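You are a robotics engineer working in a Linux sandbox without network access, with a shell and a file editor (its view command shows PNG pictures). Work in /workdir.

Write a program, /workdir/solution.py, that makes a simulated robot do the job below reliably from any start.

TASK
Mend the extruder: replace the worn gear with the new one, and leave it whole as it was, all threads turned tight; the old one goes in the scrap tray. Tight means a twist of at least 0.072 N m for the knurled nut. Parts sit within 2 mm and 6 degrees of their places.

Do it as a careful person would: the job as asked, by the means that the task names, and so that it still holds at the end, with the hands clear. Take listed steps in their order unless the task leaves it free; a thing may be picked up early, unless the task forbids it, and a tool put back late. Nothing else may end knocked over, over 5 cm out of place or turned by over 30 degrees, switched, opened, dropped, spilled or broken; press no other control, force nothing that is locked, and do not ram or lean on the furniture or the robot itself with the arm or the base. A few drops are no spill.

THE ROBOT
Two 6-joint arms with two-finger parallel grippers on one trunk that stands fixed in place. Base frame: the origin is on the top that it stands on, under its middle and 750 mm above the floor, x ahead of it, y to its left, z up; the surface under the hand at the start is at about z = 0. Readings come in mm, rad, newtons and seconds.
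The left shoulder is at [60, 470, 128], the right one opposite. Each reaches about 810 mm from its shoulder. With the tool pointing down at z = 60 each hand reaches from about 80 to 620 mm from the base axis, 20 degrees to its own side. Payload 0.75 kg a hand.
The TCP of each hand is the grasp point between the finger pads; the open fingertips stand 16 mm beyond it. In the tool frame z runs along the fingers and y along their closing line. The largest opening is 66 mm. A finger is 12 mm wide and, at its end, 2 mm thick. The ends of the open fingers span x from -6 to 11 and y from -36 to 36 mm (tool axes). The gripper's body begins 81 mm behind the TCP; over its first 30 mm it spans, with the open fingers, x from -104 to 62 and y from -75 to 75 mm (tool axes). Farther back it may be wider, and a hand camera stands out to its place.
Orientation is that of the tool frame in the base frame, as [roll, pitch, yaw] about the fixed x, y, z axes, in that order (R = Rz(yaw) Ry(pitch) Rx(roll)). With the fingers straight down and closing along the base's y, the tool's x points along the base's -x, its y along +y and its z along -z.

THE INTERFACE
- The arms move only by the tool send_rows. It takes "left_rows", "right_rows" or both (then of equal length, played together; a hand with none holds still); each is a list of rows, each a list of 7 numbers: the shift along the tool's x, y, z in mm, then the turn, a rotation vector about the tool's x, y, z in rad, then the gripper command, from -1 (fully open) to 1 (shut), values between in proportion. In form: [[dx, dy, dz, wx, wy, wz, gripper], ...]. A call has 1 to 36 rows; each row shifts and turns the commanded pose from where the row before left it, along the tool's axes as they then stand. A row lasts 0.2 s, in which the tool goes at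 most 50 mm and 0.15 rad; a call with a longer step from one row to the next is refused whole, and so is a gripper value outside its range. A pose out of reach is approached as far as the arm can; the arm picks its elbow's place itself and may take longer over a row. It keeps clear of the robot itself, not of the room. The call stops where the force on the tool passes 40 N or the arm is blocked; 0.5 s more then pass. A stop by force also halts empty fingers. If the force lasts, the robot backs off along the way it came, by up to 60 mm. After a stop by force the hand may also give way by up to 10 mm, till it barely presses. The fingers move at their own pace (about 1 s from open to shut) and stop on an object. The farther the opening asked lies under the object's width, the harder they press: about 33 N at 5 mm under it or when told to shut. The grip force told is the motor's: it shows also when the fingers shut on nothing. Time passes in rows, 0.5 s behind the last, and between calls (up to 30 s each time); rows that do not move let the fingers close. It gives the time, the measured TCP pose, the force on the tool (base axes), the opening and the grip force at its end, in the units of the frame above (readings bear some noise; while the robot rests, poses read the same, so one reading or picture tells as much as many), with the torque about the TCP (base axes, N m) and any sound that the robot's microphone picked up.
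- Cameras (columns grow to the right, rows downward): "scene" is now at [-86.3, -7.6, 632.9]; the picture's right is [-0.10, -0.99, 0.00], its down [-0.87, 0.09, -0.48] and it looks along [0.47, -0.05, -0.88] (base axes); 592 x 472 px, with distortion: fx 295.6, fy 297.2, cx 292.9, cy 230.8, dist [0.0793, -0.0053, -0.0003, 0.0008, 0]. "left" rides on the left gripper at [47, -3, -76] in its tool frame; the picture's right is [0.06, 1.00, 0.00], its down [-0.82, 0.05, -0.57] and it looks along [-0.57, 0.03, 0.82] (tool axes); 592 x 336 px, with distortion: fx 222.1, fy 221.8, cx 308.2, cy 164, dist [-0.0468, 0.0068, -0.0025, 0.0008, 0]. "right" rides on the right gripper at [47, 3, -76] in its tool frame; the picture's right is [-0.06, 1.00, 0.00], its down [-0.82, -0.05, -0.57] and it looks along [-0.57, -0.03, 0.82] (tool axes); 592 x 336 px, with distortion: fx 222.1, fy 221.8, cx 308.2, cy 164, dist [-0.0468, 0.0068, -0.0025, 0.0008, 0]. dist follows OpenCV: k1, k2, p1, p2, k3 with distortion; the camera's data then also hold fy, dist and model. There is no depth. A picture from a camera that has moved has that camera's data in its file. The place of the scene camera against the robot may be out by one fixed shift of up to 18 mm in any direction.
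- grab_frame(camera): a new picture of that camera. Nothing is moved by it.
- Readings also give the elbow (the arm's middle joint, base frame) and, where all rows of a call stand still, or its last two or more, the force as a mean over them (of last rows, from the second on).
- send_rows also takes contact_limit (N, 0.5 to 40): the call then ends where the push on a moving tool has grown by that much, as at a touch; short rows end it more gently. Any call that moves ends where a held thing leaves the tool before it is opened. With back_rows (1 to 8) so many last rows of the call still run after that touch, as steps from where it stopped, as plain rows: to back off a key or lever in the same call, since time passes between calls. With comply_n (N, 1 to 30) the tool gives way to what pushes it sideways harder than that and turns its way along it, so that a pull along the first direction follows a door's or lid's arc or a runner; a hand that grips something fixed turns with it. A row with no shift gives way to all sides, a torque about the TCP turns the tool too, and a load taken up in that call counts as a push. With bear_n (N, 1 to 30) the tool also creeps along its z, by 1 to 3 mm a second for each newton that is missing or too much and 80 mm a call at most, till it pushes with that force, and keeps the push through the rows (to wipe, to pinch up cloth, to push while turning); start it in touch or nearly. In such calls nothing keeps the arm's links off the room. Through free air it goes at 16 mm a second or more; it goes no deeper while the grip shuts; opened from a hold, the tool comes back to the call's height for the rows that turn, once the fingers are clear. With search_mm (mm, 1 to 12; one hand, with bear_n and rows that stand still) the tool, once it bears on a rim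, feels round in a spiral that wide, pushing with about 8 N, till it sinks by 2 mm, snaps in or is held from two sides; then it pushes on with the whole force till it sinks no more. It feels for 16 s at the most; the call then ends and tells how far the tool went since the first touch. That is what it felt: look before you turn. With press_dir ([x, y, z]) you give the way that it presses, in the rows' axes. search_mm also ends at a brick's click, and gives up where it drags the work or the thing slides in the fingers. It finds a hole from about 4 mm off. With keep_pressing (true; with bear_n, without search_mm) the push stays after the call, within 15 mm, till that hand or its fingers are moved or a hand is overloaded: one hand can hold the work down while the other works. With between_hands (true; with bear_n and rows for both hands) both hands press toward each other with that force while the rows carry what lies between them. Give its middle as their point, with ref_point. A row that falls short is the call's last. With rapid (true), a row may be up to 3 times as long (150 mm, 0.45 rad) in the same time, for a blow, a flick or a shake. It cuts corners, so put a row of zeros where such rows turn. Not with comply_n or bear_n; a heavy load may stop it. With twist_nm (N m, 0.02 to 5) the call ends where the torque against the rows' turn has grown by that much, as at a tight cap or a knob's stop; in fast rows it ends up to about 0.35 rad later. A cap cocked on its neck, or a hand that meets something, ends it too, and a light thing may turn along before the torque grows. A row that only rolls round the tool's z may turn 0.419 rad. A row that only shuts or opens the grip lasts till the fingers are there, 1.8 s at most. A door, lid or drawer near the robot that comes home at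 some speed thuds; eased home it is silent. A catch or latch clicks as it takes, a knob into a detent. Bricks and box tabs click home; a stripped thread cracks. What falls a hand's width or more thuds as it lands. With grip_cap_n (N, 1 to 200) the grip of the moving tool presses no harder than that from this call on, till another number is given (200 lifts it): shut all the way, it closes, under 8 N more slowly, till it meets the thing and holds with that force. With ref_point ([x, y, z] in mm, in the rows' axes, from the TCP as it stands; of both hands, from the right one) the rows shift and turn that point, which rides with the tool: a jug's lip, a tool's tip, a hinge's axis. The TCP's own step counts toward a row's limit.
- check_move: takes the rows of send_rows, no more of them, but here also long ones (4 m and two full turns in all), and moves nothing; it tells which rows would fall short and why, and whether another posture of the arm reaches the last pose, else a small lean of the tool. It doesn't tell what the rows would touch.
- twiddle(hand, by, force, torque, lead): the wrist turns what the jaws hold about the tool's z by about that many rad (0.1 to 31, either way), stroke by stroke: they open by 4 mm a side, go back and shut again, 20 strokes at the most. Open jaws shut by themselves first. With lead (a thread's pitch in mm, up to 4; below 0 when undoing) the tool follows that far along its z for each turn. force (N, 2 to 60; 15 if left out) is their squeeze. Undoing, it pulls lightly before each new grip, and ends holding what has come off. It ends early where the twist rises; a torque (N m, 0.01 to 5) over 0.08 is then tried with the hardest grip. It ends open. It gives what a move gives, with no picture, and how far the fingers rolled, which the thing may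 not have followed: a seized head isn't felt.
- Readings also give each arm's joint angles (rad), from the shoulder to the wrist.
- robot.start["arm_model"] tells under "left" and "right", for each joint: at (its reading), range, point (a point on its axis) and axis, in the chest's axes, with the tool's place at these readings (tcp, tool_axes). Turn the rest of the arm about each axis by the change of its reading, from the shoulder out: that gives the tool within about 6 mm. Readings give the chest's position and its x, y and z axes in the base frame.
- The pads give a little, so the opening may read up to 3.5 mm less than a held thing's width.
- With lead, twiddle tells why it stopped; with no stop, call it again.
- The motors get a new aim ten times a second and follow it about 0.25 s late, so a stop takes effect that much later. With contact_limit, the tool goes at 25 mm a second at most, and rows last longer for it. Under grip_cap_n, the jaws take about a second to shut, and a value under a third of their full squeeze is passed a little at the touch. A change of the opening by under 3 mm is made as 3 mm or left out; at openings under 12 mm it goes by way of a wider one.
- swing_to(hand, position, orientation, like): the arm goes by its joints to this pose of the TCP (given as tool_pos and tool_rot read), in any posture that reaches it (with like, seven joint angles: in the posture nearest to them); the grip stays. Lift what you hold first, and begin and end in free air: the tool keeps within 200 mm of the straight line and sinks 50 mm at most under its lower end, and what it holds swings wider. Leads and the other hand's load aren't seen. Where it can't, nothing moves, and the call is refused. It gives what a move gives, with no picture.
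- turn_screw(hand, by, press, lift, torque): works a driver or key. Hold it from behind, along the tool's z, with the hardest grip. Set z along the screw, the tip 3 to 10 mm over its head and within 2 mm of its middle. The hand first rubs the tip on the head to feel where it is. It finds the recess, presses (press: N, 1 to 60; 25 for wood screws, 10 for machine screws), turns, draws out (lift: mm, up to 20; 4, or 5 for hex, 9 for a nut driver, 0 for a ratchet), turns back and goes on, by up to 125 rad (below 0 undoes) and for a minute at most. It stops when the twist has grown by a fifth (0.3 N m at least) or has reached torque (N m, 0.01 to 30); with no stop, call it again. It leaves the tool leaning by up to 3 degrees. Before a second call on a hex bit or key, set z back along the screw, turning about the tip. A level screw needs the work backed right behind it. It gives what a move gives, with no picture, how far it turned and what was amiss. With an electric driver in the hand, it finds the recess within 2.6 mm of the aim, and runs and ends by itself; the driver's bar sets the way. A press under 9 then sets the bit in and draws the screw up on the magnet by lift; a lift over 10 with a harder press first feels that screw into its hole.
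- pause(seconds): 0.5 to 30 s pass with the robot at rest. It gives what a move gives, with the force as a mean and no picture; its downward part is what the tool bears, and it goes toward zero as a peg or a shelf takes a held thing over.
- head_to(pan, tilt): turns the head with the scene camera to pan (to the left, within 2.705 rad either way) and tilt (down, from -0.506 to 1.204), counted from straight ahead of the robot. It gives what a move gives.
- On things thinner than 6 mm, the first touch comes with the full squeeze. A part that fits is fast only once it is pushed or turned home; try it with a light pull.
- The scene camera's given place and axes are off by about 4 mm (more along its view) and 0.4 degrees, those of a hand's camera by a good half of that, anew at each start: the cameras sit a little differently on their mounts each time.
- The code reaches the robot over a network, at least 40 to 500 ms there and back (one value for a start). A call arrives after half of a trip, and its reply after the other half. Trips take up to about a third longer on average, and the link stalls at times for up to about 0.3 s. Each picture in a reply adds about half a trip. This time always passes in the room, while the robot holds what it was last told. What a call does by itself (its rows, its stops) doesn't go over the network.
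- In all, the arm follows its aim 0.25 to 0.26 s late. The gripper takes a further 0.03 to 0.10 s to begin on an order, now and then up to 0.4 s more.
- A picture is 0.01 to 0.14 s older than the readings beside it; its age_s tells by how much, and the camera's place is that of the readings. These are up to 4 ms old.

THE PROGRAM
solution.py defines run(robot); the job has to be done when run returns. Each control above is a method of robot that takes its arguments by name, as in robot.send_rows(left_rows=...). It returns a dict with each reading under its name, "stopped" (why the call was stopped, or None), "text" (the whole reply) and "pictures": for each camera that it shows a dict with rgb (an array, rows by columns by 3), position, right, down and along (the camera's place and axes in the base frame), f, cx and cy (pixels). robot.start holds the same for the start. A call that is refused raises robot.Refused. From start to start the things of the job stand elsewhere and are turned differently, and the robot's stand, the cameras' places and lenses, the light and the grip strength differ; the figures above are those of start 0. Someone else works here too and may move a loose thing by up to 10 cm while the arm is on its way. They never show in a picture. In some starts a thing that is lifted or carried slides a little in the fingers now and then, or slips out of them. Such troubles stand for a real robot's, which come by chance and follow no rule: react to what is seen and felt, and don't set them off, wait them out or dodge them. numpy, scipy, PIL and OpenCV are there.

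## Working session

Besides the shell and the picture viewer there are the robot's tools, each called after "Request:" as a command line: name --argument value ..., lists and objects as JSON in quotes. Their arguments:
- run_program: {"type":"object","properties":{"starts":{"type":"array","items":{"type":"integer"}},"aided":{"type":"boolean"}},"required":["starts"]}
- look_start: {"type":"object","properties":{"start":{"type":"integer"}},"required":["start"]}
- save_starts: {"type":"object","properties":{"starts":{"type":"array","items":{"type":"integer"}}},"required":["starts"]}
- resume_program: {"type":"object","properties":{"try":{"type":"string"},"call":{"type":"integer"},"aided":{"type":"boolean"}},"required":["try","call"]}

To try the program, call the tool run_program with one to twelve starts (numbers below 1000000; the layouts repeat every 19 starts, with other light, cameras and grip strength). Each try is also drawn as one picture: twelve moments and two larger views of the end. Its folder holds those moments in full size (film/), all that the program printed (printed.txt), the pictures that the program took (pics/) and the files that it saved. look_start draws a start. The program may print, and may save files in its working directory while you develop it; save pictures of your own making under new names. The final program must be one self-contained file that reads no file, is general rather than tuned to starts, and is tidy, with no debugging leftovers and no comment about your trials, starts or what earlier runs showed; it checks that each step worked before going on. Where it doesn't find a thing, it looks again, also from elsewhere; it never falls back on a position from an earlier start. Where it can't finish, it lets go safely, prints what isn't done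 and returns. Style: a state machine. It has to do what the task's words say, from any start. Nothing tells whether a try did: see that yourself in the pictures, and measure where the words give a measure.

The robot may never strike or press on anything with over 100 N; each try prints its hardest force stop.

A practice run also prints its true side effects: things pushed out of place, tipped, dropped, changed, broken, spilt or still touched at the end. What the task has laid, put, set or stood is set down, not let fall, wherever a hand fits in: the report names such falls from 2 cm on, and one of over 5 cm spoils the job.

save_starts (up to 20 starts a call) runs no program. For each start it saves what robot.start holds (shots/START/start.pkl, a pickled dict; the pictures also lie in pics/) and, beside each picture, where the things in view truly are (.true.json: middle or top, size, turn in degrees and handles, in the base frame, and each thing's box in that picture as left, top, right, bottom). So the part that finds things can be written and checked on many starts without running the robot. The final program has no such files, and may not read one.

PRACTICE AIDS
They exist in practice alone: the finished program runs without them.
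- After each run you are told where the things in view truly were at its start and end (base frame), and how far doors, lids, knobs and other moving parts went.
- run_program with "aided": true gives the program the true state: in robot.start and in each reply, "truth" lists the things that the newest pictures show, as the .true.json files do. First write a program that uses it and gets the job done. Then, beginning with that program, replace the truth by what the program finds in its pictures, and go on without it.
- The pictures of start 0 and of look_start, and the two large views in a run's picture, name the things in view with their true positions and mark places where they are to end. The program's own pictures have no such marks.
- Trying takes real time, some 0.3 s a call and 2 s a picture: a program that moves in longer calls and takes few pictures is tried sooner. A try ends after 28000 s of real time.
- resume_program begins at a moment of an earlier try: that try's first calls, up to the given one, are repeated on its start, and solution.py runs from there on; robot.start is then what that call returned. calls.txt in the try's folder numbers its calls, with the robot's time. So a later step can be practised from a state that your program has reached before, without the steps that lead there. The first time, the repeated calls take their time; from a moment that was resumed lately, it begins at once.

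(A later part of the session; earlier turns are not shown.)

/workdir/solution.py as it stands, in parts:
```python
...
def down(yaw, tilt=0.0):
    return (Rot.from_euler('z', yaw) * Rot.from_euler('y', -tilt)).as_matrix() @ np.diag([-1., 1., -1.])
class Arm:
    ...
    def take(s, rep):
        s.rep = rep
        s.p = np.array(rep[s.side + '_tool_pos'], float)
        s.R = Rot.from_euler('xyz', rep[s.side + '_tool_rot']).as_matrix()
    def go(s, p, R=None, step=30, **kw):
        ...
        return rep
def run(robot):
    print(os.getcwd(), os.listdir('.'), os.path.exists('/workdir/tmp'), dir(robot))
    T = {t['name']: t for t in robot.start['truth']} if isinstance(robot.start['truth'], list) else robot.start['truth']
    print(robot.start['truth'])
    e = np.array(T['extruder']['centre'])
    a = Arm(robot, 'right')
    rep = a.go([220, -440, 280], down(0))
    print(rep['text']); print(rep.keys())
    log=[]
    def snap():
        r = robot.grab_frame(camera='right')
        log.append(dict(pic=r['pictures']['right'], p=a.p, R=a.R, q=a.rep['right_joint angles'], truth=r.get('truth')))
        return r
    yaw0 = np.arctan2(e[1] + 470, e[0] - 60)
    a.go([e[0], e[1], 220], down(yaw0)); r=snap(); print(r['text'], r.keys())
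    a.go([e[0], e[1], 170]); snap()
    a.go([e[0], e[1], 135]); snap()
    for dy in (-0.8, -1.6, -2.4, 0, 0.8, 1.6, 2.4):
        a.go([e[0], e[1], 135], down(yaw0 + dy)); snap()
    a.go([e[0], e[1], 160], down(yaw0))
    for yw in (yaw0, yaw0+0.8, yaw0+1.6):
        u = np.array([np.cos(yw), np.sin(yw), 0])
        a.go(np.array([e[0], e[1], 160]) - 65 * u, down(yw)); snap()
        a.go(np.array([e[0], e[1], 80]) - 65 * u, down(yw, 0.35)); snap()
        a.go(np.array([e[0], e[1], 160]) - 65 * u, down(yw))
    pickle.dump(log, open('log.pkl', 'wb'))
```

Request:
run_program --starts '[0]' --aided true

```text
start 0: the program ran to its end; ended at 44 s after 37 calls; force stops 0; side effects: none; picture: runs/003_start0/film.png
truly, at the start (base frame, mm): extruder middle [163.0, -225.0, 46.0], turned -91.0 degrees; extruder cover middle [163.0, -225.0, 77.0], turned -91.0 degrees; new gear middle [226.0, 12.0, 13.0], turned -88.0 degrees; knurled nut middle [148.0, -209.0, 89.0], turned -91.0 degrees; knurled nut middle [178.0, -240.0, 89.0], turned -91.0 degrees; scrap top [205.0, 134.0, 4.0], turned -99.0 degrees; leaflet middle [376.0, -265.0, 169.0], turned -90.0 degrees; soldering iron middle [325.0, -490.0, 39.0], turned -90.0 degrees; cell charger test button middle [330.0, 390.0, 25.0], slid to -0.0 (shut 0.0, open 3.0); cell charger middle [400.0, 390.0, 17.0], turned -90.0 degrees; iron rest middle [300.0, -490.0, 24.0], turned -90.0 degrees; soldering iron cord middle [306.0, -428.0, 6.0]; reflow hot plate start button middle [252.0, 525.0, 28.0], slid to -0.0 (shut 0.0, open 3.0); rough bracket middle [220.0, 470.0, 21.0], turned -90.0 degrees; tip cleaner middle [440.0, -600.0, 20.0], turned -90.0 degrees; bench power supply volts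 dial middle [399.0, 222.0, 75.0], turned to 0.0 degrees (shut 0.0, open 180.0)
truly, at the end (base frame, mm): extruder middle [163.0, -225.0, 46.0], turned -91.0 degrees; extruder cover middle [163.0, -225.0, 77.0], turned -91.0 degrees; new gear middle [226.0, 12.0, 13.0], turned -88.0 degrees; knurled nut middle [148.0, -209.0, 89.0], turned -91.0 degrees; knurled nut middle [178.0, -240.0, 89.0], turned -91.0 degrees; scrap top [205.0, 134.0, 4.0], turned -99.0 degrees; leaflet middle [376.0, -265.0, 169.0], turned -90.0 degrees; soldering iron cord middle [306.0, -428.0, 6.0]; spares tray middle [228.0, -43.0, 5.0], turned -88.0 degrees; cell charger test button middle [330.0, 390.0, 25.0], slid to -0.0 (shut 0.0, open 3.0); cell charger middle [400.0, 390.0, 17.0], turned -90.0 degrees; reflow hot plate start button middle [252.0, 525.0, 28.0], slid to -0.0 (shut 0.0, open 3.0); soldering iron middle [325.0, -490.0, 39.0], turned -90.0 degrees; iron rest middle [300.0, -490.0, 24.0], turned -90.0 degrees; rough bracket middle [220.0, 470.0, 21.0], turned -90.0 degrees; insert press knob middle [416.0, -20.0, 230.0], slid to -0.0 (shut 0.0, open 75.0)
truly, parts that move: cell charger test button slides from 0 (shut) to 3 (open) mm: -0 at the start, -0 to -0 on the way, -0 at the end; reflow hot plate start button slides from 0 (shut) to 3 (open) mm: -0 at the start, -0 to -0 on the way, -0 at the end; bench power supply volts dial turns from 0 (shut) to 180 (open) degrees: 0 at the start, 0 to 0 on the way, 0 at the end; bench power supply power switch turns from -7 (shut) to 7 (open) degrees: -7 at the start, -7 to -7 on the way, -7 at the end; insert press knob slides from 0 (shut) to 75 (open) mm: -0 at the start, -0 to -0 on the way, -0 at the end; fume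 extractor power switch turns from -7 (shut) to 7 (open) degrees: -7 at the start, -7 to -7 on the way, -7 at the end
t_finger_force', 'left_joint angles', 'left_elbow', 'right_tool_pos', 'right_tool_rot', 'right_contact_force', 'right_moment', 'right_finger_gap', 'right_finger_force', 'right_joint angles', 'right_elbow', "right joints allow a turn about the tool's z of", 'chest position', 'chest axes', 'head pan, tilt', 'truth', 'pictures'])
go [ 163. -225.  220.] err [ 0.1 -3.8 -1.8] [-1.18 -0.28 -0.69] F [-0.7, -2.8, -1.2] None [] 1.93 4.0
taken dict_keys(['stopped', 'text', 'taken', 'truth', 'pictures'])
go [ 163. -225.  170.] err [ 1.2 -1.4  3.8] [-0.49 -0.58 -0.07] F [-1.4, 0.2, 1.0] None [] 0.81 5.2
go [ 163. -225.  135.] err [ 0.9 -1.9  1.8] [-0.47 -0.52 -0.01] F [-0.2, 0.7, 1.4] None [] 0.81 6.4
go [ 163. -225.  135.] err [ 1.7 -1.4 -0.1] [-0.48 -0.74  0.33] F [-0.2, -0.5, 0.5] None [] 1.43 8.7
go [ 163. -225.  135.] err [ 0.8 -1.9 -1.1] [-0.6  -0.42  0.6 ] F [0.1, 0.8, -1.1] None [] 1.44 11.0
go [ 163. -225.  135.] err [ 1.3 -2.  -1.2] [-0.65 -0.57  0.38] F [0.7, 1.8, -0.1] None [] 1.46 13.2
go [ 163. -225.  135.] err [ 1.4 -1.7 -1.8] [-0.67 -0.56 -0.7 ] F [0.6, 0.9, 1.6] None [] 3.25 18.0
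go [ 163. -225.  135.] err [ 1.4 -2.7 -2.1] [-0.92 -0.48 -0.53] F [-0.5, 0.0, -0.3] None [] 1.65 20.3
go [ 163. -225.  135.] err [ 1.  -2.4 -2.2] [-0.79 -0.37 -0.19] F [0.1, 0.4, -0.2] None [] 1.48 22.6
go [ 163. -225.  135.] err [ 1.3 -1.9 -2.3] [-0.61 -0.53 -0.42] F [0.4, 0.7, 0.2] None [] 1.6 24.9
go [ 163. -225.  160.] err [ 0.8 -4.  -6.4] [-1.65 -0.1   0.51] F [0.0, -0.4, -2.0] None [] 3.55 29.9
go [ 137.81 -284.92  160.  ] err [ 4.09  2.22 -2.4 ] [-0.68 -0.44  0.1 ] F [0.9, 2.6, 0.1] None [] 1.14 31.2
go [ 137.81 -284.92   80.  ] err [1.69 1.02 0.5 ] [-1.12 -0.44 -0.2 ] F [2.3, 1.6, 0.3] None [] 1.04 32.6
go [ 137.81 -284.92  160.  ] err [-1.41 -1.38 -1.6 ] [-0.61 -0.71  0.1 ] F [-1.7, -0.7, -1.0] None [] 1.1 34.0
go [ 188.43 -284.82  160.  ] err [-1.63 -3.28 -3.  ] [-0.77 -0.23 -0.13] F [-2.1, -1.8, -1.1] None [] 1.46 36.0
go [ 188.43 -284.82   80.  ] err [ 2.77 -0.98  4.1 ] [-0.63 -1.01  0.26] F [-0.1, 0.7, 1.2] None [] 0.92 37.4
go [ 188.43 -284.82  160.  ] err [-0.13 -4.08 -2.3 ] [-0.25 -0.13  0.04] F [-0.9, -2.5, -0.6] None [] 0.94 38.9
go [ 223.63 -248.43  160.  ] err [-2.93 -4.47 -3.5 ] [-0.95 -0.31 -0.07] F [-2.2, -2.0, -1.0] None [] 1.39 40.9
go [ 223.63 -248.43   80.  ] err [ 1.07 -2.27  2.6 ] [-0.55 -0.89  0.11] F [-0.7, -0.6, 0.9] None [] 1.05 42.4
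go [ 223.63 -248.43  160.  ] err [-2.13 -3.37 -5.8 ] [-1.02  0.64  0.05] F [-0.1, -0.4, -2.4] None [] 1.04 43.8
```

```bash
cd /workdir; ls runs/003_start0 runs/003_start0/pics | head -50; cut -c1-700 runs/003_start0/printed.txt | head -30; head -5 runs/003_start0/calls.txt | cut -c1-300
cat > tmp/m.py <<'E'
import pickle,cv2,numpy as np,sys
L=pickle.load(open('runs/003_start0/log.pkl','rb'))
ims=[cv2.cvtColor(l['pic']['rgb'],cv2.COLOR_RGB2BGR) for l in L]
print(len(ims))
ims=[i[:240,130:490] for i in ims]
cv2.imwrite('tmp/a.png',np.vstack([np.hstack(ims[i:i+4]) for i in (0,4,8,12)]))
E
python3 tmp/m.py
```

```text
runs/003_start0:
calls.txt
film
film.png
log.pkl
pics
printed.txt
solution.py

runs/003_start0/pics:
000_left.json
000_left.png
000_right.json
000_right.png
000_scene.json
000_scene.png
003_right.json
003_right.png
006_right.json
006_right.png
008_right.json
008_right.png
010_right.json
010_right.png
013_right.json
013_right.png
015_right.json
015_right.png
018_right.json
018_right.png
020_right.json
020_right.png
022_right.json
022_right.png
025_right.json
025_right.png
029_right.json
029_right.png
031_right.json
031_right.png
035_right.json
035_right.png
037_right.json
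037_right.png
040_right.json
040_right.png
043_right.json
043_right.png
/workdir/runs/003_start0 ['.link', 'solution.py', 'printed.txt', 'pics'] True ['Refused', '__class__', '__delattr__', '__dict__', '__dir__', '__doc__', '__eq__', '__firstlineno__', '__format__', '__ge__', '__getattr__', '__getattribute__', '__getstate__', '__gt__', '__hash__', '__init__', '__init_subclass__', '__le__', '__lt__', '__module__', '__ne__', '__new__', '__reduce__', '__reduce_ex__', '__repr__', '__setattr__', '__sizeof__', '__static_attributes__', '__str__', '__subclasshook__', '__weakref__', '_answer', '_n', 'start']
[{'name': 'extruder', 'centre': [163.0, -225.0, 46.0], 'size': [90.0, 70.0, 91.0], 'yaw': -91.0, 'tilt': 0, 'foot_top_z': [0.0, 91.0]}, {'name': 'extruder cover', 'centre': [163.0, -225.0, 77.0], 'size': [42.0, 42.0, 9.0], 'yaw': -91.0, 'tilt': 0, 'foot_top_z': [73.0, 82.0]}, {'name': 'new gear', 'centre': [226.0, 12.0, 13.0], 'size': [18.0, 18.0, 18.0], 'yaw': -88.0, 'tilt': 0, 'foot_top_z': [4.0, 22.0]}, {'name': 'knurled nut', 'centre': [148.0, -209.0, 89.0], 'size': [18.0, 18.0, 14.0], 'yaw': -91.0, 'tilt': 0, 'foot_top_z': [82.0, 96.0]}, {'name': 'knurled nut', 'centre': [178.0, -240.0, 89.0], 'size': [18.0, 18.0, 14.0], 'yaw': -91.0, 'tilt': 0, 'foot_top_z': [82.0, 96.0]}, {'name': 'sc
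go [ 220. -440.  280.] err [ 2.9 -0.2  2.5] [-0.21 -0.29  0.09] F [1.9, -0.2, 1.9] None [] 1.19 1.4
time: 1.4
left_tool_pos: [395.8, 469.7, 256.8]
left_tool_rot: [3.14, -0.019, 3.133]
left_contact_force: [-0.1, 0.2, 0.8]
left_moment: [0.03, -0.03, 0.03]
left_finger_gap: 65.9
left_finger_force: 0.1
left_joint angles: [0.002, -0.063, 0.0, 1.548, -0.002, 1.676, -0.007]
left_elbow: [101.1, 470.0, 431.0]
right_tool_pos: [222.9, -440.2, 282.5]
right_tool_rot: [-3.138, 0.005, -3.14]
right_contact_force: [1.9, -0.2, 1.9]
right_moment: [0.0, -0.04, 0.05]
right_finger_gap: 65.9
right_finger_force: 0.1
right_joint angles: [0.185, -0.618, 0.0, 1.936, -0.003, 1.82, 0.182]
right_elbow: [-63.0, -493.1, 407.0]
right joints allow a turn about the tool's z of: [2.793, -3.142]
chest position: [0.0, 0.1, 128.2]
chest axes: [[1.0, 0.0, 0.0], [0.0, 1.0, 0.0], [0.0, 0.0, 1.0]]
head pan, tilt: [-0.103, 1.073]
dict_keys(['stopped', 'text', 'time', 'left_tool_pos', 'left_tool_rot', 'left_contact_force', 'left_moment', 'left_finger_gap', 'left_finger_force', 'left_joint angles', 'left_elbow', 'right_tool_pos', 'right_tool_rot', 'right_contact_force', 'right_moment', 'right_finger_gap', 'right_finger_force', 'right_joint angles', 'right_elbow', "right joints allow a turn about the tool's z of", 'chest position', 'chest axes', 'head pan, tilt', 'truth', 'pictures'])
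go [ 163. -225.  220.] err [ 0.1 -3.8 -1.8] [-1.18 -0.28 -0.69] F [-0.7, -2.8, -1.2] None [] 1.93 4.0
taken dict_keys(['stopped', 'text', 'taken', 'truth', 'pictures'])
go [ 163. -225.  170.] err [ 1.2 -1.4  3.8] [-0.49 -0.58 -0.07] F [-1.4, 0.2, 1.0] None [] 0.81 5.2
go [ 163. -225.  135.] err [ 0.9 -1.9  1.8] [-0.47 -0.52 -0.01] F [-0.2, 0.7, 1.4] None [] 0.81 6.4
go [ 163. -225.  135.] err [ 1.7 -1.4 -0.1] [-0.48 -0.74  0.33] F [-0.2, -0.5, 0.5] None [] 1.43 8.7
1 1.4 s send_rows
2 4.0 s send_rows
3 4.2 s grab_frame
4 5.2 s send_rows
5 5.4 s grab_frame
16
```

View /workdir/tmp/a.png

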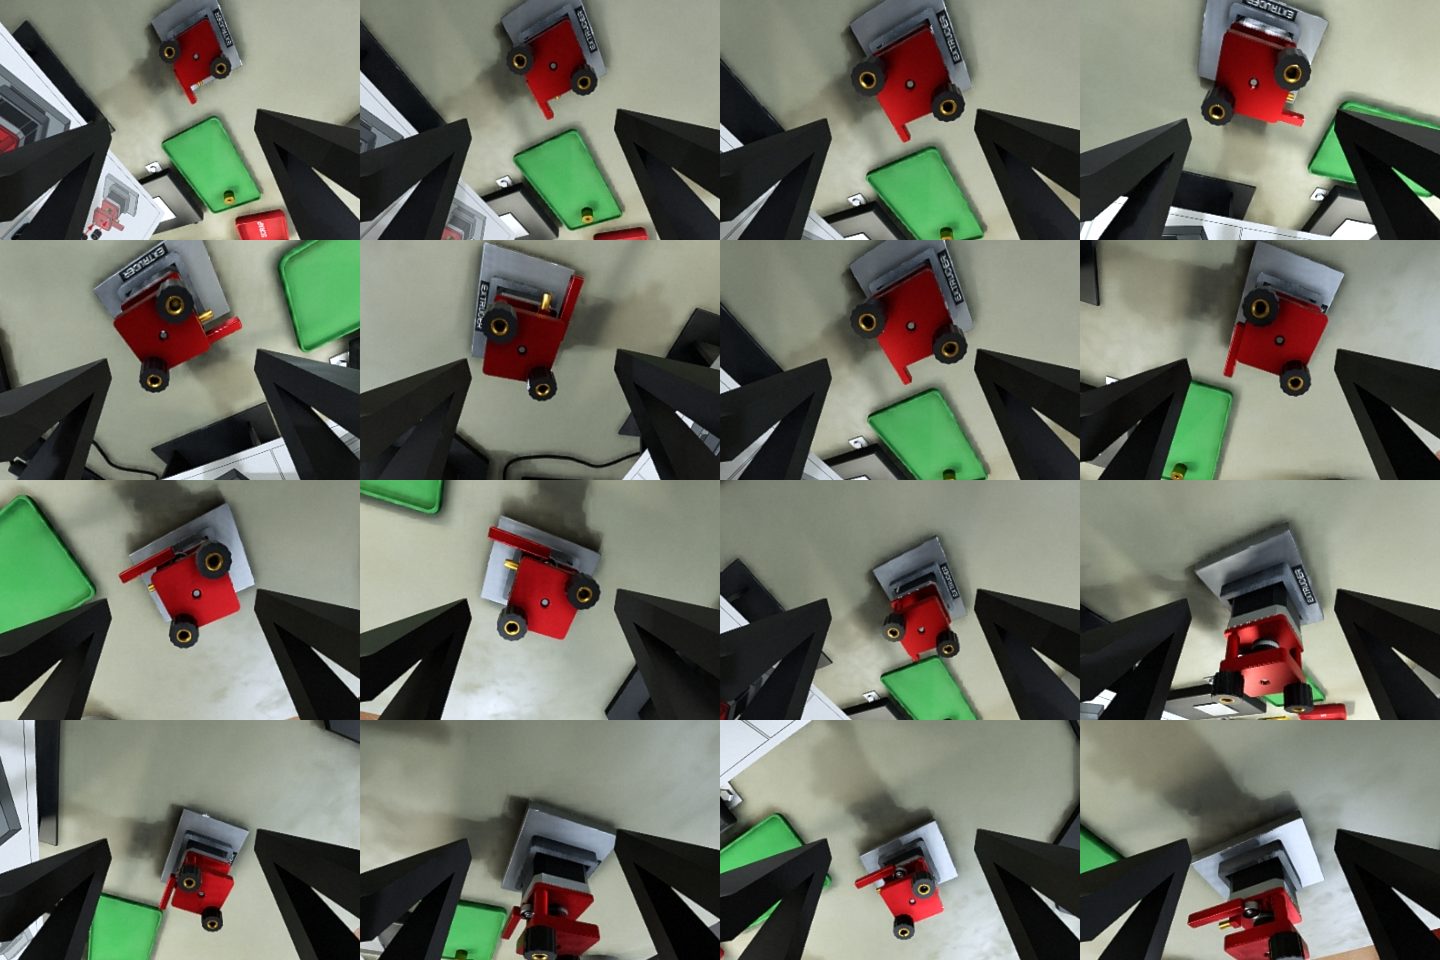

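```bash
cd /workdir; cat > tmp/m.py <<'E'
import pickle,cv2,numpy as np,sys
L=pickle.load(open('runs/003_start0/log.pkl','rb'))
ims=[cv2.cvtColor(l['pic']['rgb'],cv2.COLOR_RGB2BGR) for l in L]
def c(i,x,y,w=170,h=170,k=3):
    im=(255*(ims[i][y:y+h,x:x+w]/255.)**0.7).astype(np.uint8)
    return cv2.resize(im,None,fx=k,fy=k,interpolation=cv2.INTER_CUBIC)
cv2.imwrite('tmp/a.png',np.vstack([np.hstack([c(2,230,0),c(5,230,0),c(9,230,10)]),np.hstack([c(11,230,70),c(13,240,100),c(15,230,110)])]))
E
python3 tmp/m.py
```

```text
(no output)
```

View /workdir/tmp/a.png

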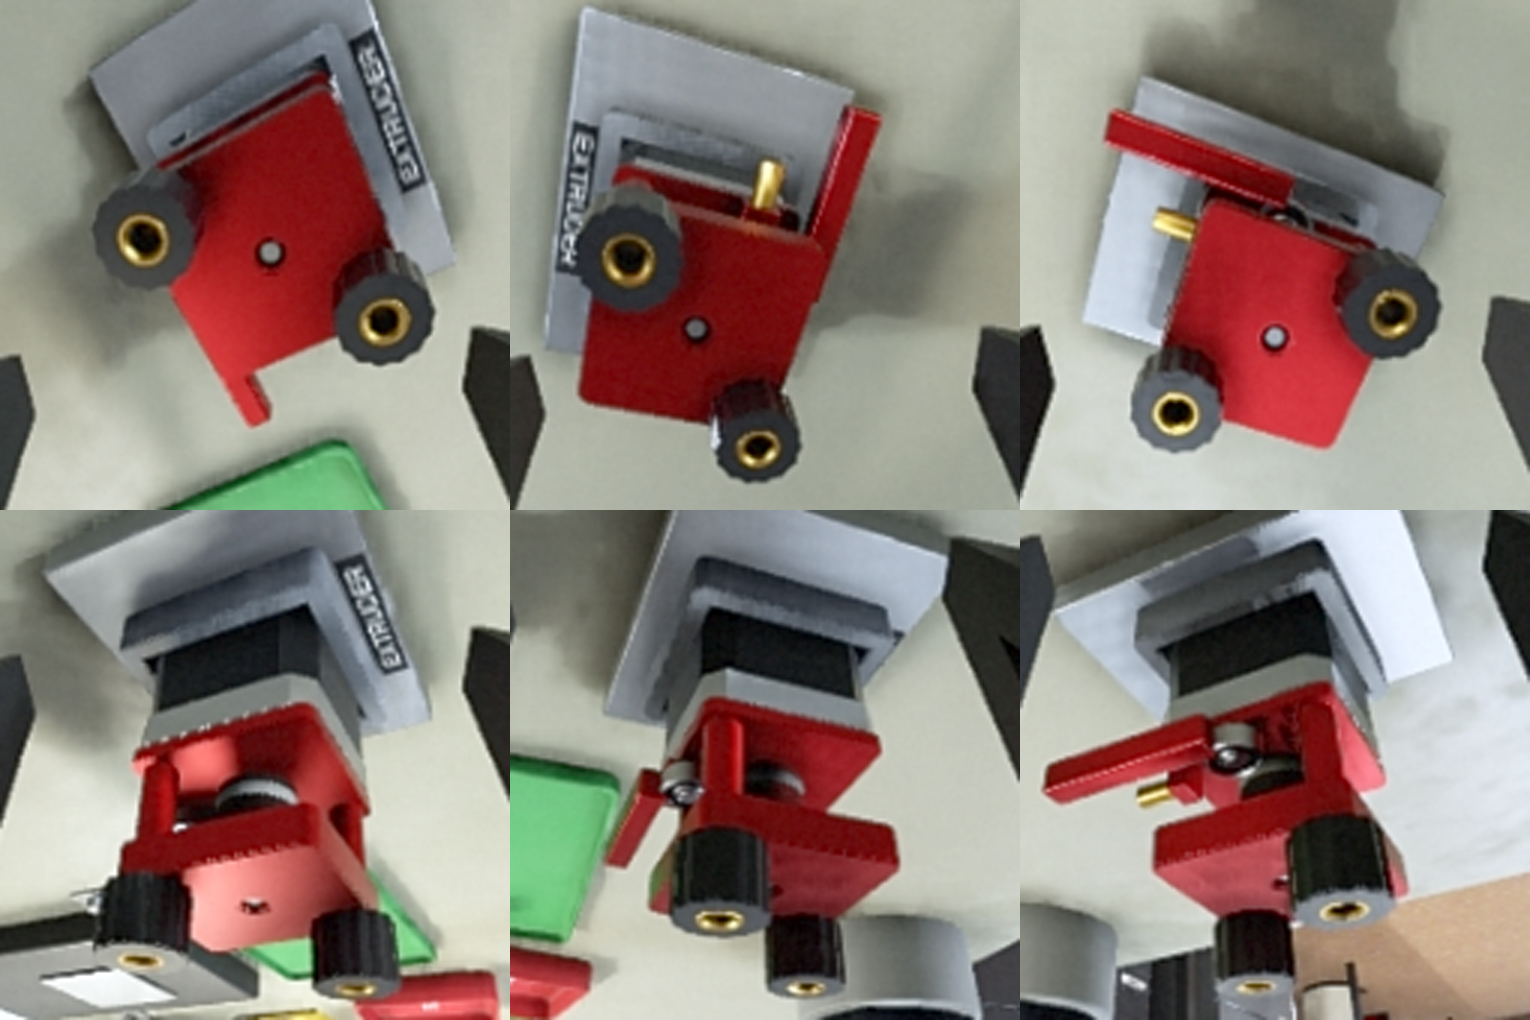

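```bash
cd /workdir; mkdir -p dev
cat > dev/vis.py <<'E'
import numpy as np, cv2
from scipy.spatial.transform import Rotation as Rot
def Rv(w): return Rot.from_rotvec(w).as_matrix()
def Rz(a): return Rv([0,0,a])
def pose(R=np.eye(3),p=(0,0,0)):
    T=np.eye(4);T[:3,:3]=R;T[:3,3]=p;return T
def inv(T): return pose(T[:3,:3].T,-T[:3,:3].T@T[:3,3])
def app(T,P): return np.asarray(P)@T[:3,:3].T+T[:3,3]
def campose(pic):
    R=np.array([pic['right'],pic['down'],pic['along']]).T
    return pose(Rot.from_matrix(R).as_matrix(),pic['position'])
def proj(pic,P):
    P=np.asarray(P,float);x=P[...,0]/P[...,2];y=P[...,1]/P[...,2];k1,k2,p1,p2,k3=pic['dist']
    r=x*x+y*y;g=1+r*(k1+r*(k2+r*k3))
    return np.stack([pic['f']*(x*g+2*p1*x*y+p2*(r+2*x*x))+pic['cx'],pic['fy']*(y*g+p1*(r+2*y*y)+2*p2*x*y)+pic['cy']],-1)
def rays(pic,uv):
    K=np.array([[pic['f'],0,pic['cx']],[0,pic['fy'],pic['cy']],[0,0,1]])
    n=cv2.undistortPoints(np.asarray(uv,float).reshape(-1,1,2),K,np.array(pic['dist'],float)).reshape(-1,2)
    return np.c_[n,np.ones(len(n))]
def zoom(pic,x,y,w,h,k,gam=0.7):
    im=cv2.cvtColor(pic['rgb'],cv2.COLOR_RGB2BGR)
    M=np.array([[k,0,-x*k],[0,k,-y*k]],float)
    im=cv2.warpAffine(im,M,(w*k,h*k),flags=cv2.INTER_CUBIC)
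    return (255*(im/255.)**gam).astype(np.uint8)
E
cat > tmp/m.py <<'E'
import sys;sys.path.insert(0,'dev')
from vis import *
import pickle
np.set_printoptions(precision=2,suppress=True,linewidth=200)
L=pickle.load(open('runs/003_start0/log.pkl','rb'))
E=pose(Rz(np.radians(-91)),[163,-225,0])
from scipy.optimize import least_squares
out=[]
for i,l in enumerate(L):
    pic=l['pic'];C=campose(pic);M=inv(C)@E
    X=inv(pose(l['R'],l['p']))@C
    print(i,X[:3,3],np.degrees(Rot.from_matrix(X[:3,:3]).as_rotvec()))
    im=zoom(pic,200,0,220,220,2)
    def poly(P):
        u=(proj(pic,app(M,P))-[200,0])*2
        cv2.polylines(im,[np.int32(u*16)],True,(255,255,0),1,cv2.LINE_AA,4)
    poly([[21,21,82],[21,-21,82],[-21,-21,82],[-21,21,82]])
    poly([[45,35,6],[45,-35,6],[-45,-35,6],[-45,35,6]])
    a=np.linspace(0,6.28,20)
    for s in(1,-1):poly(np.c_[s*15.5+9*np.cos(a),s*15.5+9*np.sin(a),96+0*a])
    out.append(im)
cv2.imwrite('tmp/a.png',np.vstack([np.hstack([out[j] for j in r]) for r in ((0,2,5),(9,11,13))]))
E
python3 tmp/m.py
```

```text
0 [ 44.72   1.86 -76.08] [-26.87 -28.53  90.27]
1 [ 45.78   1.9  -75.45] [-26.97 -28.61  90.31]
2 [ 45.24   2.02 -75.65] [-26.93 -28.66  90.22]
3 [ 45.51   3.32 -76.16] [-26.96 -28.55  90.33]
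4 [ 45.94   4.39 -76.34] [-26.76 -28.71  90.46]
5 [ 47.5    4.75 -76.25] [-26.84 -28.52  90.28]
6 [ 45.3    1.86 -75.82] [-26.93 -28.71  90.19]
7 [ 46.53   1.16 -76.18] [-26.86 -28.65  90.18]
8 [ 47.63   1.34 -76.27] [-26.69 -28.56  90.19]
9 [ 48.83   2.42 -76.18] [-26.95 -28.3   90.18]
10 [ 45.82   1.99 -76.46] [-26.79 -28.64  90.17]
11 [ 45.93   2.17 -74.8 ] [-27.02 -28.84  90.18]
12 [ 46.5    1.29 -76.15] [-26.84 -28.52  90.16]
13 [ 46.76   1.16 -74.92] [-27.07 -28.99  90.4 ]
14 [ 47.94   0.79 -76.47] [-26.82 -28.54  90.24]
15 [ 47.49   0.79 -75.61] [-26.94 -28.71  90.18]
```

View /workdir/tmp/a.png

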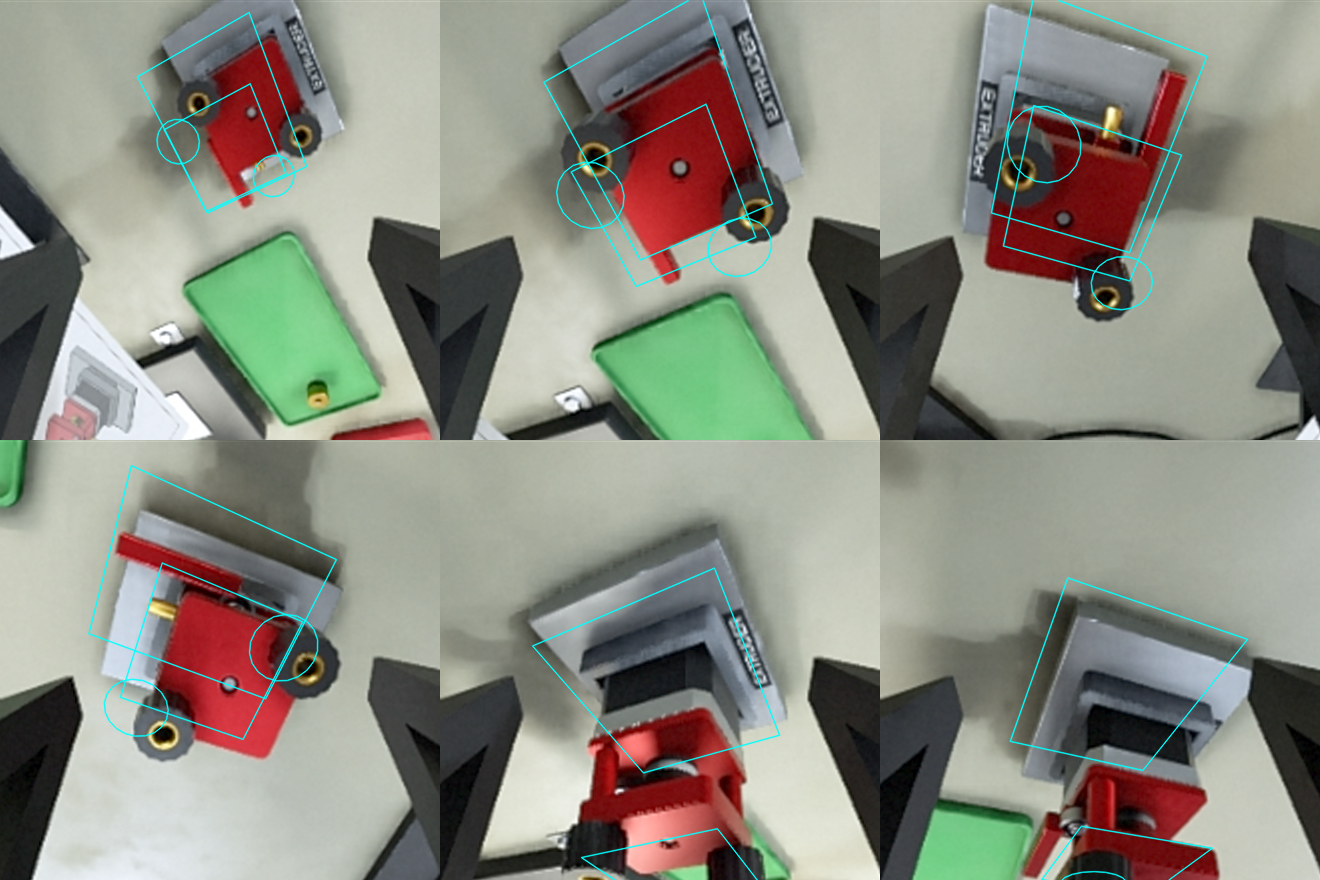

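```bash
cd /workdir; cat > dev/trk.py <<'E'
from vis import *
from scipy.optimize import least_squares
def ring(cx,cy,r,n=16):
    a=np.arange(n)*2*np.pi/n
    return np.c_[cx+r*np.cos(a),cy+r*np.sin(a)]
def rect(x0,x1,y0,y1,c=0):
    if c==0: return np.array([[x0,y0],[x1,y0],[x1,y1],[x0,y1]],float)
    return np.array([[x0+c,y0],[x1-c,y0],[x1,y0+c],[x1,y1-c],[x1-c,y1],[x0+c,y1],[x0,y1-c],[x0,y0+c]],float)
def planes(poly,z0,z1):
    d=np.roll(poly,-1,0)-poly;n=np.c_[d[:,1],-d[:,0]];n/=np.linalg.norm(n,axis=1)[:,None]
    return np.vstack([np.c_[n,0*n[:,0],-(n*poly).sum(1)],[0,0,1,-z1],[0,0,-1,z0]])
def hidden(P,eye,solids,eps=0.4):
    D=eye-P;hid=np.zeros(len(P),bool)
    for S in solids:
        a=P@S[:,:3].T+S[:,3]+eps;b=D@S[:,:3].T
        with np.errstate(divide='ignore',invalid='ignore'):t=-a/b
        lo=np.where(b<0,t,0).max(1);hi=np.where(b>0,t,1).min(1)
        hid|=np.maximum(lo,0)<np.minimum(hi,1)
    return hid
def seg(a,b,step=2.0,trim=1.5):
    a=np.array(a,float);b=np.array(b,float);l=np.linalg.norm(b-a);t=(b-a)/l
    n=max(1,int(round((l-2*trim)/step)));s=trim+(np.arange(n)+.5)*(l-2*trim)/n
    return a+s[:,None]*t,np.tile(t,(n,1))
def circ(cx,cy,z,r,n=24):
    a=(np.arange(n)+.5)*2*np.pi/n
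    return np.c_[cx+r*np.cos(a),cy+r*np.sin(a),z+0*a],np.c_[-np.sin(a),np.cos(a),0*a]
def loop(poly,z,n,trim=2.0):
    out=[]
    for a,b in zip(poly,np.roll(poly,-1,0)):
        s=np.linspace(0,1,n);l=np.linalg.norm(b-a);t=(b-a)/l
        P=a+(trim+s*(l-2*trim))[:,None]*t
        out.append((np.c_[P,np.full(n,z)],np.tile([*t,0],(n,1))))
    return np.vstack([o[0] for o in out]),np.vstack([o[1] for o in out])
def profiles(img,uv,nv,L):
    s=np.arange(-L-1,L+1.01,0.5);tv=np.c_[-nv[:,1],nv[:,0]];acc=0
    for k in(-1,0,1):
        q=(uv+k*tv)[:,None]+s[None,:,None]*nv[:,None]
        acc=acc+cv2.remap(img,q[...,0].astype(np.float32),q[...,1].astype(np.float32),cv2.INTER_CUBIC,borderMode=cv2.BORDER_REPLICATE)
    acc=acc/3
    return s[1:-1],np.linalg.norm(acc[:,2:]-acc[:,:-2],axis=2)
def find_edges(img,uv,nv,L):
    s,g=profiles(img,uv,nv,L)
    pk=(g[:,1:-1]>=g[:,2:])&(g[:,1:-1]>g[:,:-2])
    sc=np.where(pk,np.minimum(g[:,1:-1],60)**.5*np.exp(-.5*(s[1:-1]/(0.7*L))**2),0)
    k=sc.argmax(1)+1;i=np.arange(len(k));a,b,c=g[i,k-1],g[i,k],g[i,k+1]
    d=s[k]+0.25*(a-c)/np.minimum(a-2*b+c,-1e-6)
    ok=sc.max(1)>0
    return np.where(ok,d,0),np.where(ok,b,0)
E
cat > dev/fit0.py <<'E'
import sys;sys.path.insert(0,'dev')
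from trk import *
import pickle
np.set_printoptions(precision=2,suppress=True,linewidth=200)
G=dict(bx=45,by=35,bz=8,cw=21,cz=82,s=15.5,nr=8.8,nz=96,rr=4.2,hr=2.7)
def model(G):
    e={'base':loop(rect(-G['bx'],G['bx'],-G['by'],G['by']),G['bz'],20),'cover':loop(rect(-G['cw'],G['cw'],-G['cw'],G['cw']),G['cz'],16,4),'hole':circ(0,0,82,G['hr'],12)}
    for s in(1,-1):
        e['nut%d'%s]=circ(s*G['s'],s*G['s'],G['nz'],G['nr']);e['ring%d'%s]=circ(s*G['s'],s*G['s'],G['nz'],G['rr'],16)
    P=np.vstack([v[0] for v in e.values()]);T=np.vstack([v[1] for v in e.values()]);lab=np.concatenate([[k]*len(v[0]) for k,v in e.items()])
    return P,T,lab
SOL=[planes(rect(-22,22,-22,22),0,53),planes(rect(-21,21,-21,21),73,82),planes(rect(-48,0,15,24),52,64)]+[planes(ring(s*15.5,s*15.5,9),82,96) for s in(1,-1)]
def fingermask(pic):
    m=np.zeros(pic['rgb'].shape[:2],np.uint8)
    cv2.fillPoly(m,[np.int32([[245,112],[245,145],[170,336],[0,336],[0,160]]),np.int32([[380,104],[380,135],[460,336],[592,336],[592,155]])],1)
    return m
def step(M,x,c):
    return M@pose(p=c)@pose(Rv(x[:3]),x[3:])@pose(p=-c)
def measure(pic,img,M,P,T,L):
    uv=proj(pic,app(M,P));t=proj(pic,app(M,P+.1*T))-uv;t/=np.linalg.norm(t,axis=1)[:,None];nv=np.c_[t[:,1],-t[:,0]]
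    ok=~hidden(P,inv(M)[:3,3],SOL)&(uv>3).all(1)&(uv<[588,332]).all(1)
    ui=np.clip(uv,0,[591,335]).astype(int);ok&=fingermask(pic)[ui[:,1],ui[:,0]]==0
    d,g=find_edges(img,uv,nv,L)
    return uv+d[:,None]*nv,nv,ok&(g>6),ok
def track(pic,M,Ls=(8,6,4,3,2,2)):
    img=pic['rgb'].astype(np.float32);P,T,lab=model(G);c=np.array([0,0,80.])
    for L in Ls:
        q,nv,ok,vis=measure(pic,img,M,P,T,L)
        f=lambda x:np.r_[((proj(pic,app(step(M,x,c),P[ok]))-q[ok])*nv[ok]).sum(1),x[:3]*10]
        r=least_squares(f,np.zeros(6),loss='cauchy',f_scale=L/5,x_scale=[.01]*3+[1]*3,max_nfev=8);M=step(M,r.x,c)
    return M,(np.abs(r.fun[:-3])<.6).sum()/vis.sum()
if __name__=='__main__':
    L=pickle.load(open('runs/003_start0/log.pkl','rb'))
    E=pose(Rz(np.radians(-91)),[163,-225,0]);rng=np.random.default_rng(0)
    for i,l in enumerate(L):
        pic=l['pic'];C=campose(pic);best=(None,0)
        cands=[inv(C)@pose(p=rng.normal(0,[6,6,3]))@E for k in range(40)]
        if i: cands=[step(inv(C)@Ep,np.r_[rng.normal(0,.015,3),rng.normal(0,3,3)],np.array([0,0,80.])) for k in range(15)]
        for M in cands:
            r=track(pic,M)
            if r[1]>best[1]:best=r
        l['M']=best[0];Ep=C@best[0];Ct=E@inv(best[0])
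        print(i,round(best[1],2),'cam true-read',Ct[:3,3]-C[:3,3],np.degrees(Rot.from_matrix(Ct[:3,:3]@C[:3,:3].T).as_rotvec()),'top seen at',app(Ep,[0,0,82]))
    pickle.dump(L,open('tmp/L0.pkl','wb'))
E
time python3 dev/fit0.py
```

```text
0 0.42 cam true-read [-4.2  12.48 17.73] [-2.51 -3.92 -2.52] top seen at [ 149.86 -226.68   64.77]
1 0.82 cam true-read [-3.69  9.33 -2.89] [ 0.31 -4.87 -2.83] top seen at [ 151.01 -234.48   83.44]
2 0.79 cam true-read [-3.68  8.49 -3.46] [ 0.33 -4.63 -2.27] top seen at [ 155.   -233.55   83.89]
3 0.84 cam true-read [-3.94  7.91 -6.08] [ 0.45 -5.4  -2.12] top seen at [ 154.95 -232.38   84.18]
4 0.83 cam true-read [-4.73  7.41 -5.61] [ 0.32 -5.84 -2.11] top seen at [ 156.13 -231.68   83.8 ]
5 0.84 cam true-read [-4.28  6.8  -2.28] [ 0.1  -5.31 -2.3 ] top seen at [ 157.7  -231.58   83.36]
6 0.84 cam true-read [-5.09  8.39 -3.76] [ 0.33 -5.32 -2.25] top seen at [ 155.21 -233.41   83.92]
7 0.9 cam true-read [-4.94  8.5  -0.4 ] [ 0.22 -4.68 -2.18] top seen at [ 156.2  -234.69   83.77]
8 0.86 cam true-read [-5.99  8.03  1.89] [ 0.02 -4.94 -2.18] top seen at [ 157.57 -234.74   83.91]
9 0.83 cam true-read [-5.94  7.34  2.36] [-0.15 -5.08 -2.33] top seen at [ 158.64 -233.85   83.59]
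10 0.44 cam true-read [-14.93  13.78  -5.73] [-0.99 -5.77 -2.43] top seen at [ 159.29 -234.22   84.51]
11 0.54 cam true-read [-11.68   7.57  -1.31] [ 0.51 -7.1  -3.08] top seen at [ 161.49 -229.96   75.11]
12 0.46 cam true-read [-25.2    5.31   6.4 ] [  1.   -10.54  -2.47] top seen at [ 155.16 -234.4    79.75]
13 0.41 cam true-read [-8.95 13.01 11.43] [-5.99 -6.07 -1.07] top seen at [ 163.39 -232.6    87.75]
14 0.64 cam true-read [-20.71  14.81   5.84] [-3.03 -9.25 -2.05] top seen at [ 158.46 -235.26   93.01]
15 0.51 cam true-read [ 4.53 -2.48  8.93] [-2.06 -7.01 -1.55] top seen at [ 150.14 -224.14   91.53]
real	0m10.947s
user	0m11.085s
sys	0m0.044s
```

```bash
cd /workdir; cat > dev/ba0.py <<'E'
import sys;sys.path.insert(0,'dev')
from fit0 import *
import fit0
L=pickle.load(open('tmp/L0.pkl','rb'))
E=pose(Rz(np.radians(-91)),[163,-225,0]);rng=np.random.default_rng(0);c=np.array([0,0,80.])
Ep=campose(L[7]['pic'])@L[7]['M']
keys=['bx','by','bz','cw','nr','nz','rr','hr']
def ba(idx):
    obs=[]
    P,T,lab=model(G)
    for i in idx:
        l=L[i];obs.append(measure(l['pic'],l['pic']['rgb'].astype(np.float32),l['M'],P,T,2))
    def f(x):
        g=dict(G);g.update(zip(keys,x[:len(keys)]));P=model(g)[0];r=[]
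        for k,i in enumerate(idx):
            q,nv,ok,_=obs[k];y=x[len(keys)+6*k:][:6]
            r.append(((proj(L[i]['pic'],app(step(L[i]['M'],y,c),P[ok]))-q[ok])*nv[ok]).sum(1))
        return np.concatenate(r)
    r=least_squares(f,np.r_[[G[k] for k in keys],np.zeros(6*len(idx))],loss='cauchy',f_scale=.3,x_scale='jac',max_nfev=15)
    G.update(zip(keys,r.x))
    for k,i in enumerate(idx):L[i]['M']=step(L[i]['M'],r.x[len(keys)+6*k:][:6],c)
    print({k:round(float(v),2) for k,v in G.items()},np.median(np.abs(r.fun)))
for it in range(2):ba(range(1,10))
for i in [0]+list(range(10,16)):
    pic=L[i]['pic'];best=(None,0)
    for k in range(25):
        r=track(pic,step(inv(campose(pic))@Ep,np.r_[rng.normal(0,.01,3),rng.normal(0,1.5,3)],c),(4,3,2,2))
        if r[1]>best[1]:best=r
    L[i]['M']=best[0]
for it in range(3):ba(range(16))
for i,l in enumerate(L):
    pic=l['pic'];C=campose(pic);l['M'],sc=track(pic,l['M'],(2,));Ep=C@l['M'];Ct=E@inv(l['M'])
    print(i,round(sc,2),'cam true-read',Ct[:3,3]-C[:3,3],np.degrees(Rot.from_matrix(Ct[:3,:3]@C[:3,:3].T).as_rotvec()),'top seen at',app(Ep,[0,0,82]),np.array(l['q']))
pickle.dump(L,open('tmp/L1.pkl','wb'))
X=np.array([(inv(pose(l['R'],l['p']))@campose(l['pic']))[:3,3] for l in L])
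A=np.vstack([np.c_[np.eye(3),l['R'].T] for l in L]);s=np.linalg.lstsq(A,X.ravel(),rcond=None)[0];print(s,(A@s-X.ravel()).reshape(-1,3))
E
time python3 dev/ba0.py
```

```text
{'bx': 44.35, 'by': 34.64, 'bz': 11.85, 'cw': 20.93, 'cz': 82.0, 's': 15.5, 'nr': 8.63, 'nz': 96.48, 'rr': 4.22, 'hr': 2.86} 0.17087682009883554
{'bx': 44.23, 'by': 34.79, 'bz': 12.57, 'cw': 20.93, 'cz': 82.0, 's': 15.5, 'nr': 8.63, 'nz': 96.52, 'rr': 4.22, 'hr': 2.91} 0.16156305705113538
{'bx': 44.45, 'by': 34.83, 'bz': 11.91, 'cw': 20.94, 'cz': 82.0, 's': 15.5, 'nr': 8.62, 'nz': 96.56, 'rr': 4.23, 'hr': 2.92} 0.19122381567680535
{'bx': 44.54, 'by': 34.89, 'bz': 11.65, 'cw': 20.95, 'cz': 82.0, 's': 15.5, 'nr': 8.62, 'nz': 96.61, 'rr': 4.23, 'hr': 2.92} 0.19099407431536805
{'bx': 44.57, 'by': 34.9, 'bz': 11.49, 'cw': 20.95, 'cz': 82.0, 's': 15.5, 'nr': 8.62, 'nz': 96.63, 'rr': 4.23, 'hr': 2.92} 0.1895514379567786
0 0.38 cam true-read [-13.64  15.2   -1.79] [-0.67 -5.6  -3.46] top seen at [ 154.13 -236.36   81.97] [ 1.18 -0.3   0.    1.92 -0.01  1.54  0.01]
1 0.85 cam true-read [-3.65  8.81 -2.62] [ 0.51 -4.88 -2.77] top seen at [ 150.94 -234.55   83.06] [ 1.18 -0.29  0.    2.06 -0.01  1.38  0.01]
2 0.84 cam true-read [-3.37  8.27 -3.16] [ 0.43 -4.57 -2.06] top seen at [ 154.92 -233.63   83.56] [ 1.18 -0.26  0.    2.16 -0.01  1.25  0.01]
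3 0.9 cam true-read [-4.    7.84 -5.97] [ 0.55 -5.46 -2.23] top seen at [ 154.84 -232.44   84.02] [ 1.18 -0.25  0.    2.16 -0.01  1.24  0.8 ]
4 0.93 cam true-read [-4.76  7.45 -5.73] [ 0.25 -5.92 -2.08] top seen at [ 155.99 -231.59   83.83] [ 1.18 -0.25  0.    2.16 -0.01  1.24  1.59]
5 0.89 cam true-read [-3.91  7.28 -2.54] [-0.21 -5.17 -2.32] top seen at [ 157.68 -231.39   83.39] [ 1.18 -0.25  0.    2.16 -0.01  1.24  2.4 ]
6 0.9 cam true-read [-4.82  8.08 -3.46] [ 0.51 -5.18 -2.31] top seen at [ 155.17 -233.48   83.57] [ 1.18 -0.25  0.    2.16 -0.01  1.24  0.02]
7 0.92 cam true-read [-5.37  8.35 -0.34] [ 0.35 -4.89 -2.15] top seen at [ 156.19 -234.82   83.68] [ 1.18 -0.25  0.    2.16 -0.02  1.24 -0.78]
8 0.94 cam true-read [-5.97  8.04  2.01] [ 0.01 -4.9  -2.18] top seen at [ 157.63 -234.75   83.76] [ 1.18 -0.25  0.    2.16 -0.01  1.24 -1.59]
9 0.88 cam true-read [-6.03  7.52  2.37] [-0.25 -5.07 -2.33] top seen at [ 158.75 -233.8    83.52] [ 1.18 -0.25  0.    2.16 -0.01  1.23 -2.39]
10 0.52 cam true-read [-15.66  10.03  -4.68] [ 0.18 -8.19 -3.13] top seen at [ 152.16 -233.11   80.16] [ 1.17 -0.48  0.    2.27 -0.01  1.37 -0.  ]
11 0.53 cam true-read [ 1.89 11.43  0.64] [-0.37 -3.18 -1.06] top seen at [ 156.   -235.18   79.38] [ 1.19 -0.64  0.    2.68 -0.03  0.77  0.03]
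12 0.58 cam true-read [-11.65  23.06   2.98] [-4.73 -6.99 -2.98] top seen at [ 151.9  -237.84   91.17] [ 0.97 -0.42  0.    2.23 -0.01  1.35 -0.99]
13 0.37 cam true-read [-3.43  1.78 -3.47] [ 1.71 -2.92 -2.59] top seen at [ 158.18 -230.88   84.63] [ 0.67 -0.39  0.    2.5   0.39  0.96 -1.52]
14 0.92 cam true-read [-5.47  6.88  3.67] [-1.22 -5.27 -2.44] top seen at [ 153.07 -233.13   88.68] [ 0.94 -0.25  0.    2.08 -0.02  1.32 -1.82]
15 0.3 cam true-read [ 3.05  2.49 11.9 ] [ 0.19 -4.28 -4.  ] top seen at [ 152.13 -237.01   79.92] [ 0.72 -0.05  0.    2.18  0.31  1.19 -2.2 ]
[ 47.02   2.78 -75.98   1.36   1.19  -0.03] [[ 0.67  0.15  0.11]
 [-0.38  0.09 -0.5 ]
 [ 0.16 -0.04 -0.3 ]
 [-0.19  0.06  0.22]
 [ 0.32  0.03  0.39]
 [ 0.17 -0.29  0.3 ]
 [ 0.09  0.15 -0.13]
 [-0.08 -0.09  0.22]
 [ 0.22 -0.16  0.31]
 [-0.09 -0.17  0.23]
 [-0.42 -0.01  0.51]
 [-0.43 -0.18 -0.61]
 [-0.04 -0.23  0.19]
 [-0.25 -0.1  -0.83]
 [-0.08  0.39  0.51]
 [ 0.33  0.39 -0.63]]
real	0m14.006s
user	0m19.408s
sys	0m0.104s
```

```bash
cd /workdir; python3 - <<'E'
s=open('solution.py').read()
open('dev/probe_base.py','w').write(s[:s.index('def run(robot)')])
E
cat dev/probe_base.py > solution.py; cat >> solution.py <<'E'
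def run(robot):
    T = {t['name']: t for t in robot.start['truth']}
    e = np.array(T['extruder']['centre'])
    a = Arm(robot, 'right')
    a.go([220, -440, 280], down(0))
    yaw0 = np.arctan2(e[1] + 470, e[0] - 60)
    a.go([e[0], e[1], 220], down(yaw0))
    a.go([e[0], e[1], 140])
    log=[]
    def rec(tag):
        log.append(dict(tag=tag,cp=a.cp.copy(),cR=a.cR.copy(),rep={k:v for k,v in a.rep.items() if k not in('truth',)}))
    for s in (0.5,0.5,1,3,10):
        a.take(robot.pause(seconds=s)); print('pause',s,a.p-a.cp,a.rep['right_contact_force']); rec('pause')
    for ax in range(3):
        for d in [1]*7+[-1]*10+[1]*3:
            a.go(a.cp+d*np.eye(3)[ax]); rec(ax)
    def rows(r,**k):
        a.take(robot.send_rows(right_rows=[[float(v) for v in x] for x in r],**k)); print('rows',a.p-a.cp,np.degrees(Rot.from_matrix(a.R @ a.cR.T).as_rotvec()),a.rep['right_contact_force']); rec('dither')
    for k in range(3):
        a.go(a.cp+[0,0,20]);a.go(a.cp-[0,0,20])
        pts=[np.zeros(3)]+[A*(-1)**i*np.array([1,1,1.]) for i,A in enumerate(np.linspace(5,1,6+4*k))]+[np.zeros(3)]
        rows([[*(q-p),0,0,0,-1] for p,q in zip(pts,pts[1:])])
    for g in (-0.5,0,0.5,1,-1):
        a.g=g; a.go(a.cp); print(a.rep['right_finger_gap'],a.rep['right_finger_force']); robot.grab_frame(camera='right')
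    pickle.dump(log, open('log.pkl', 'wb'))
E
```

```text
(no output)
```

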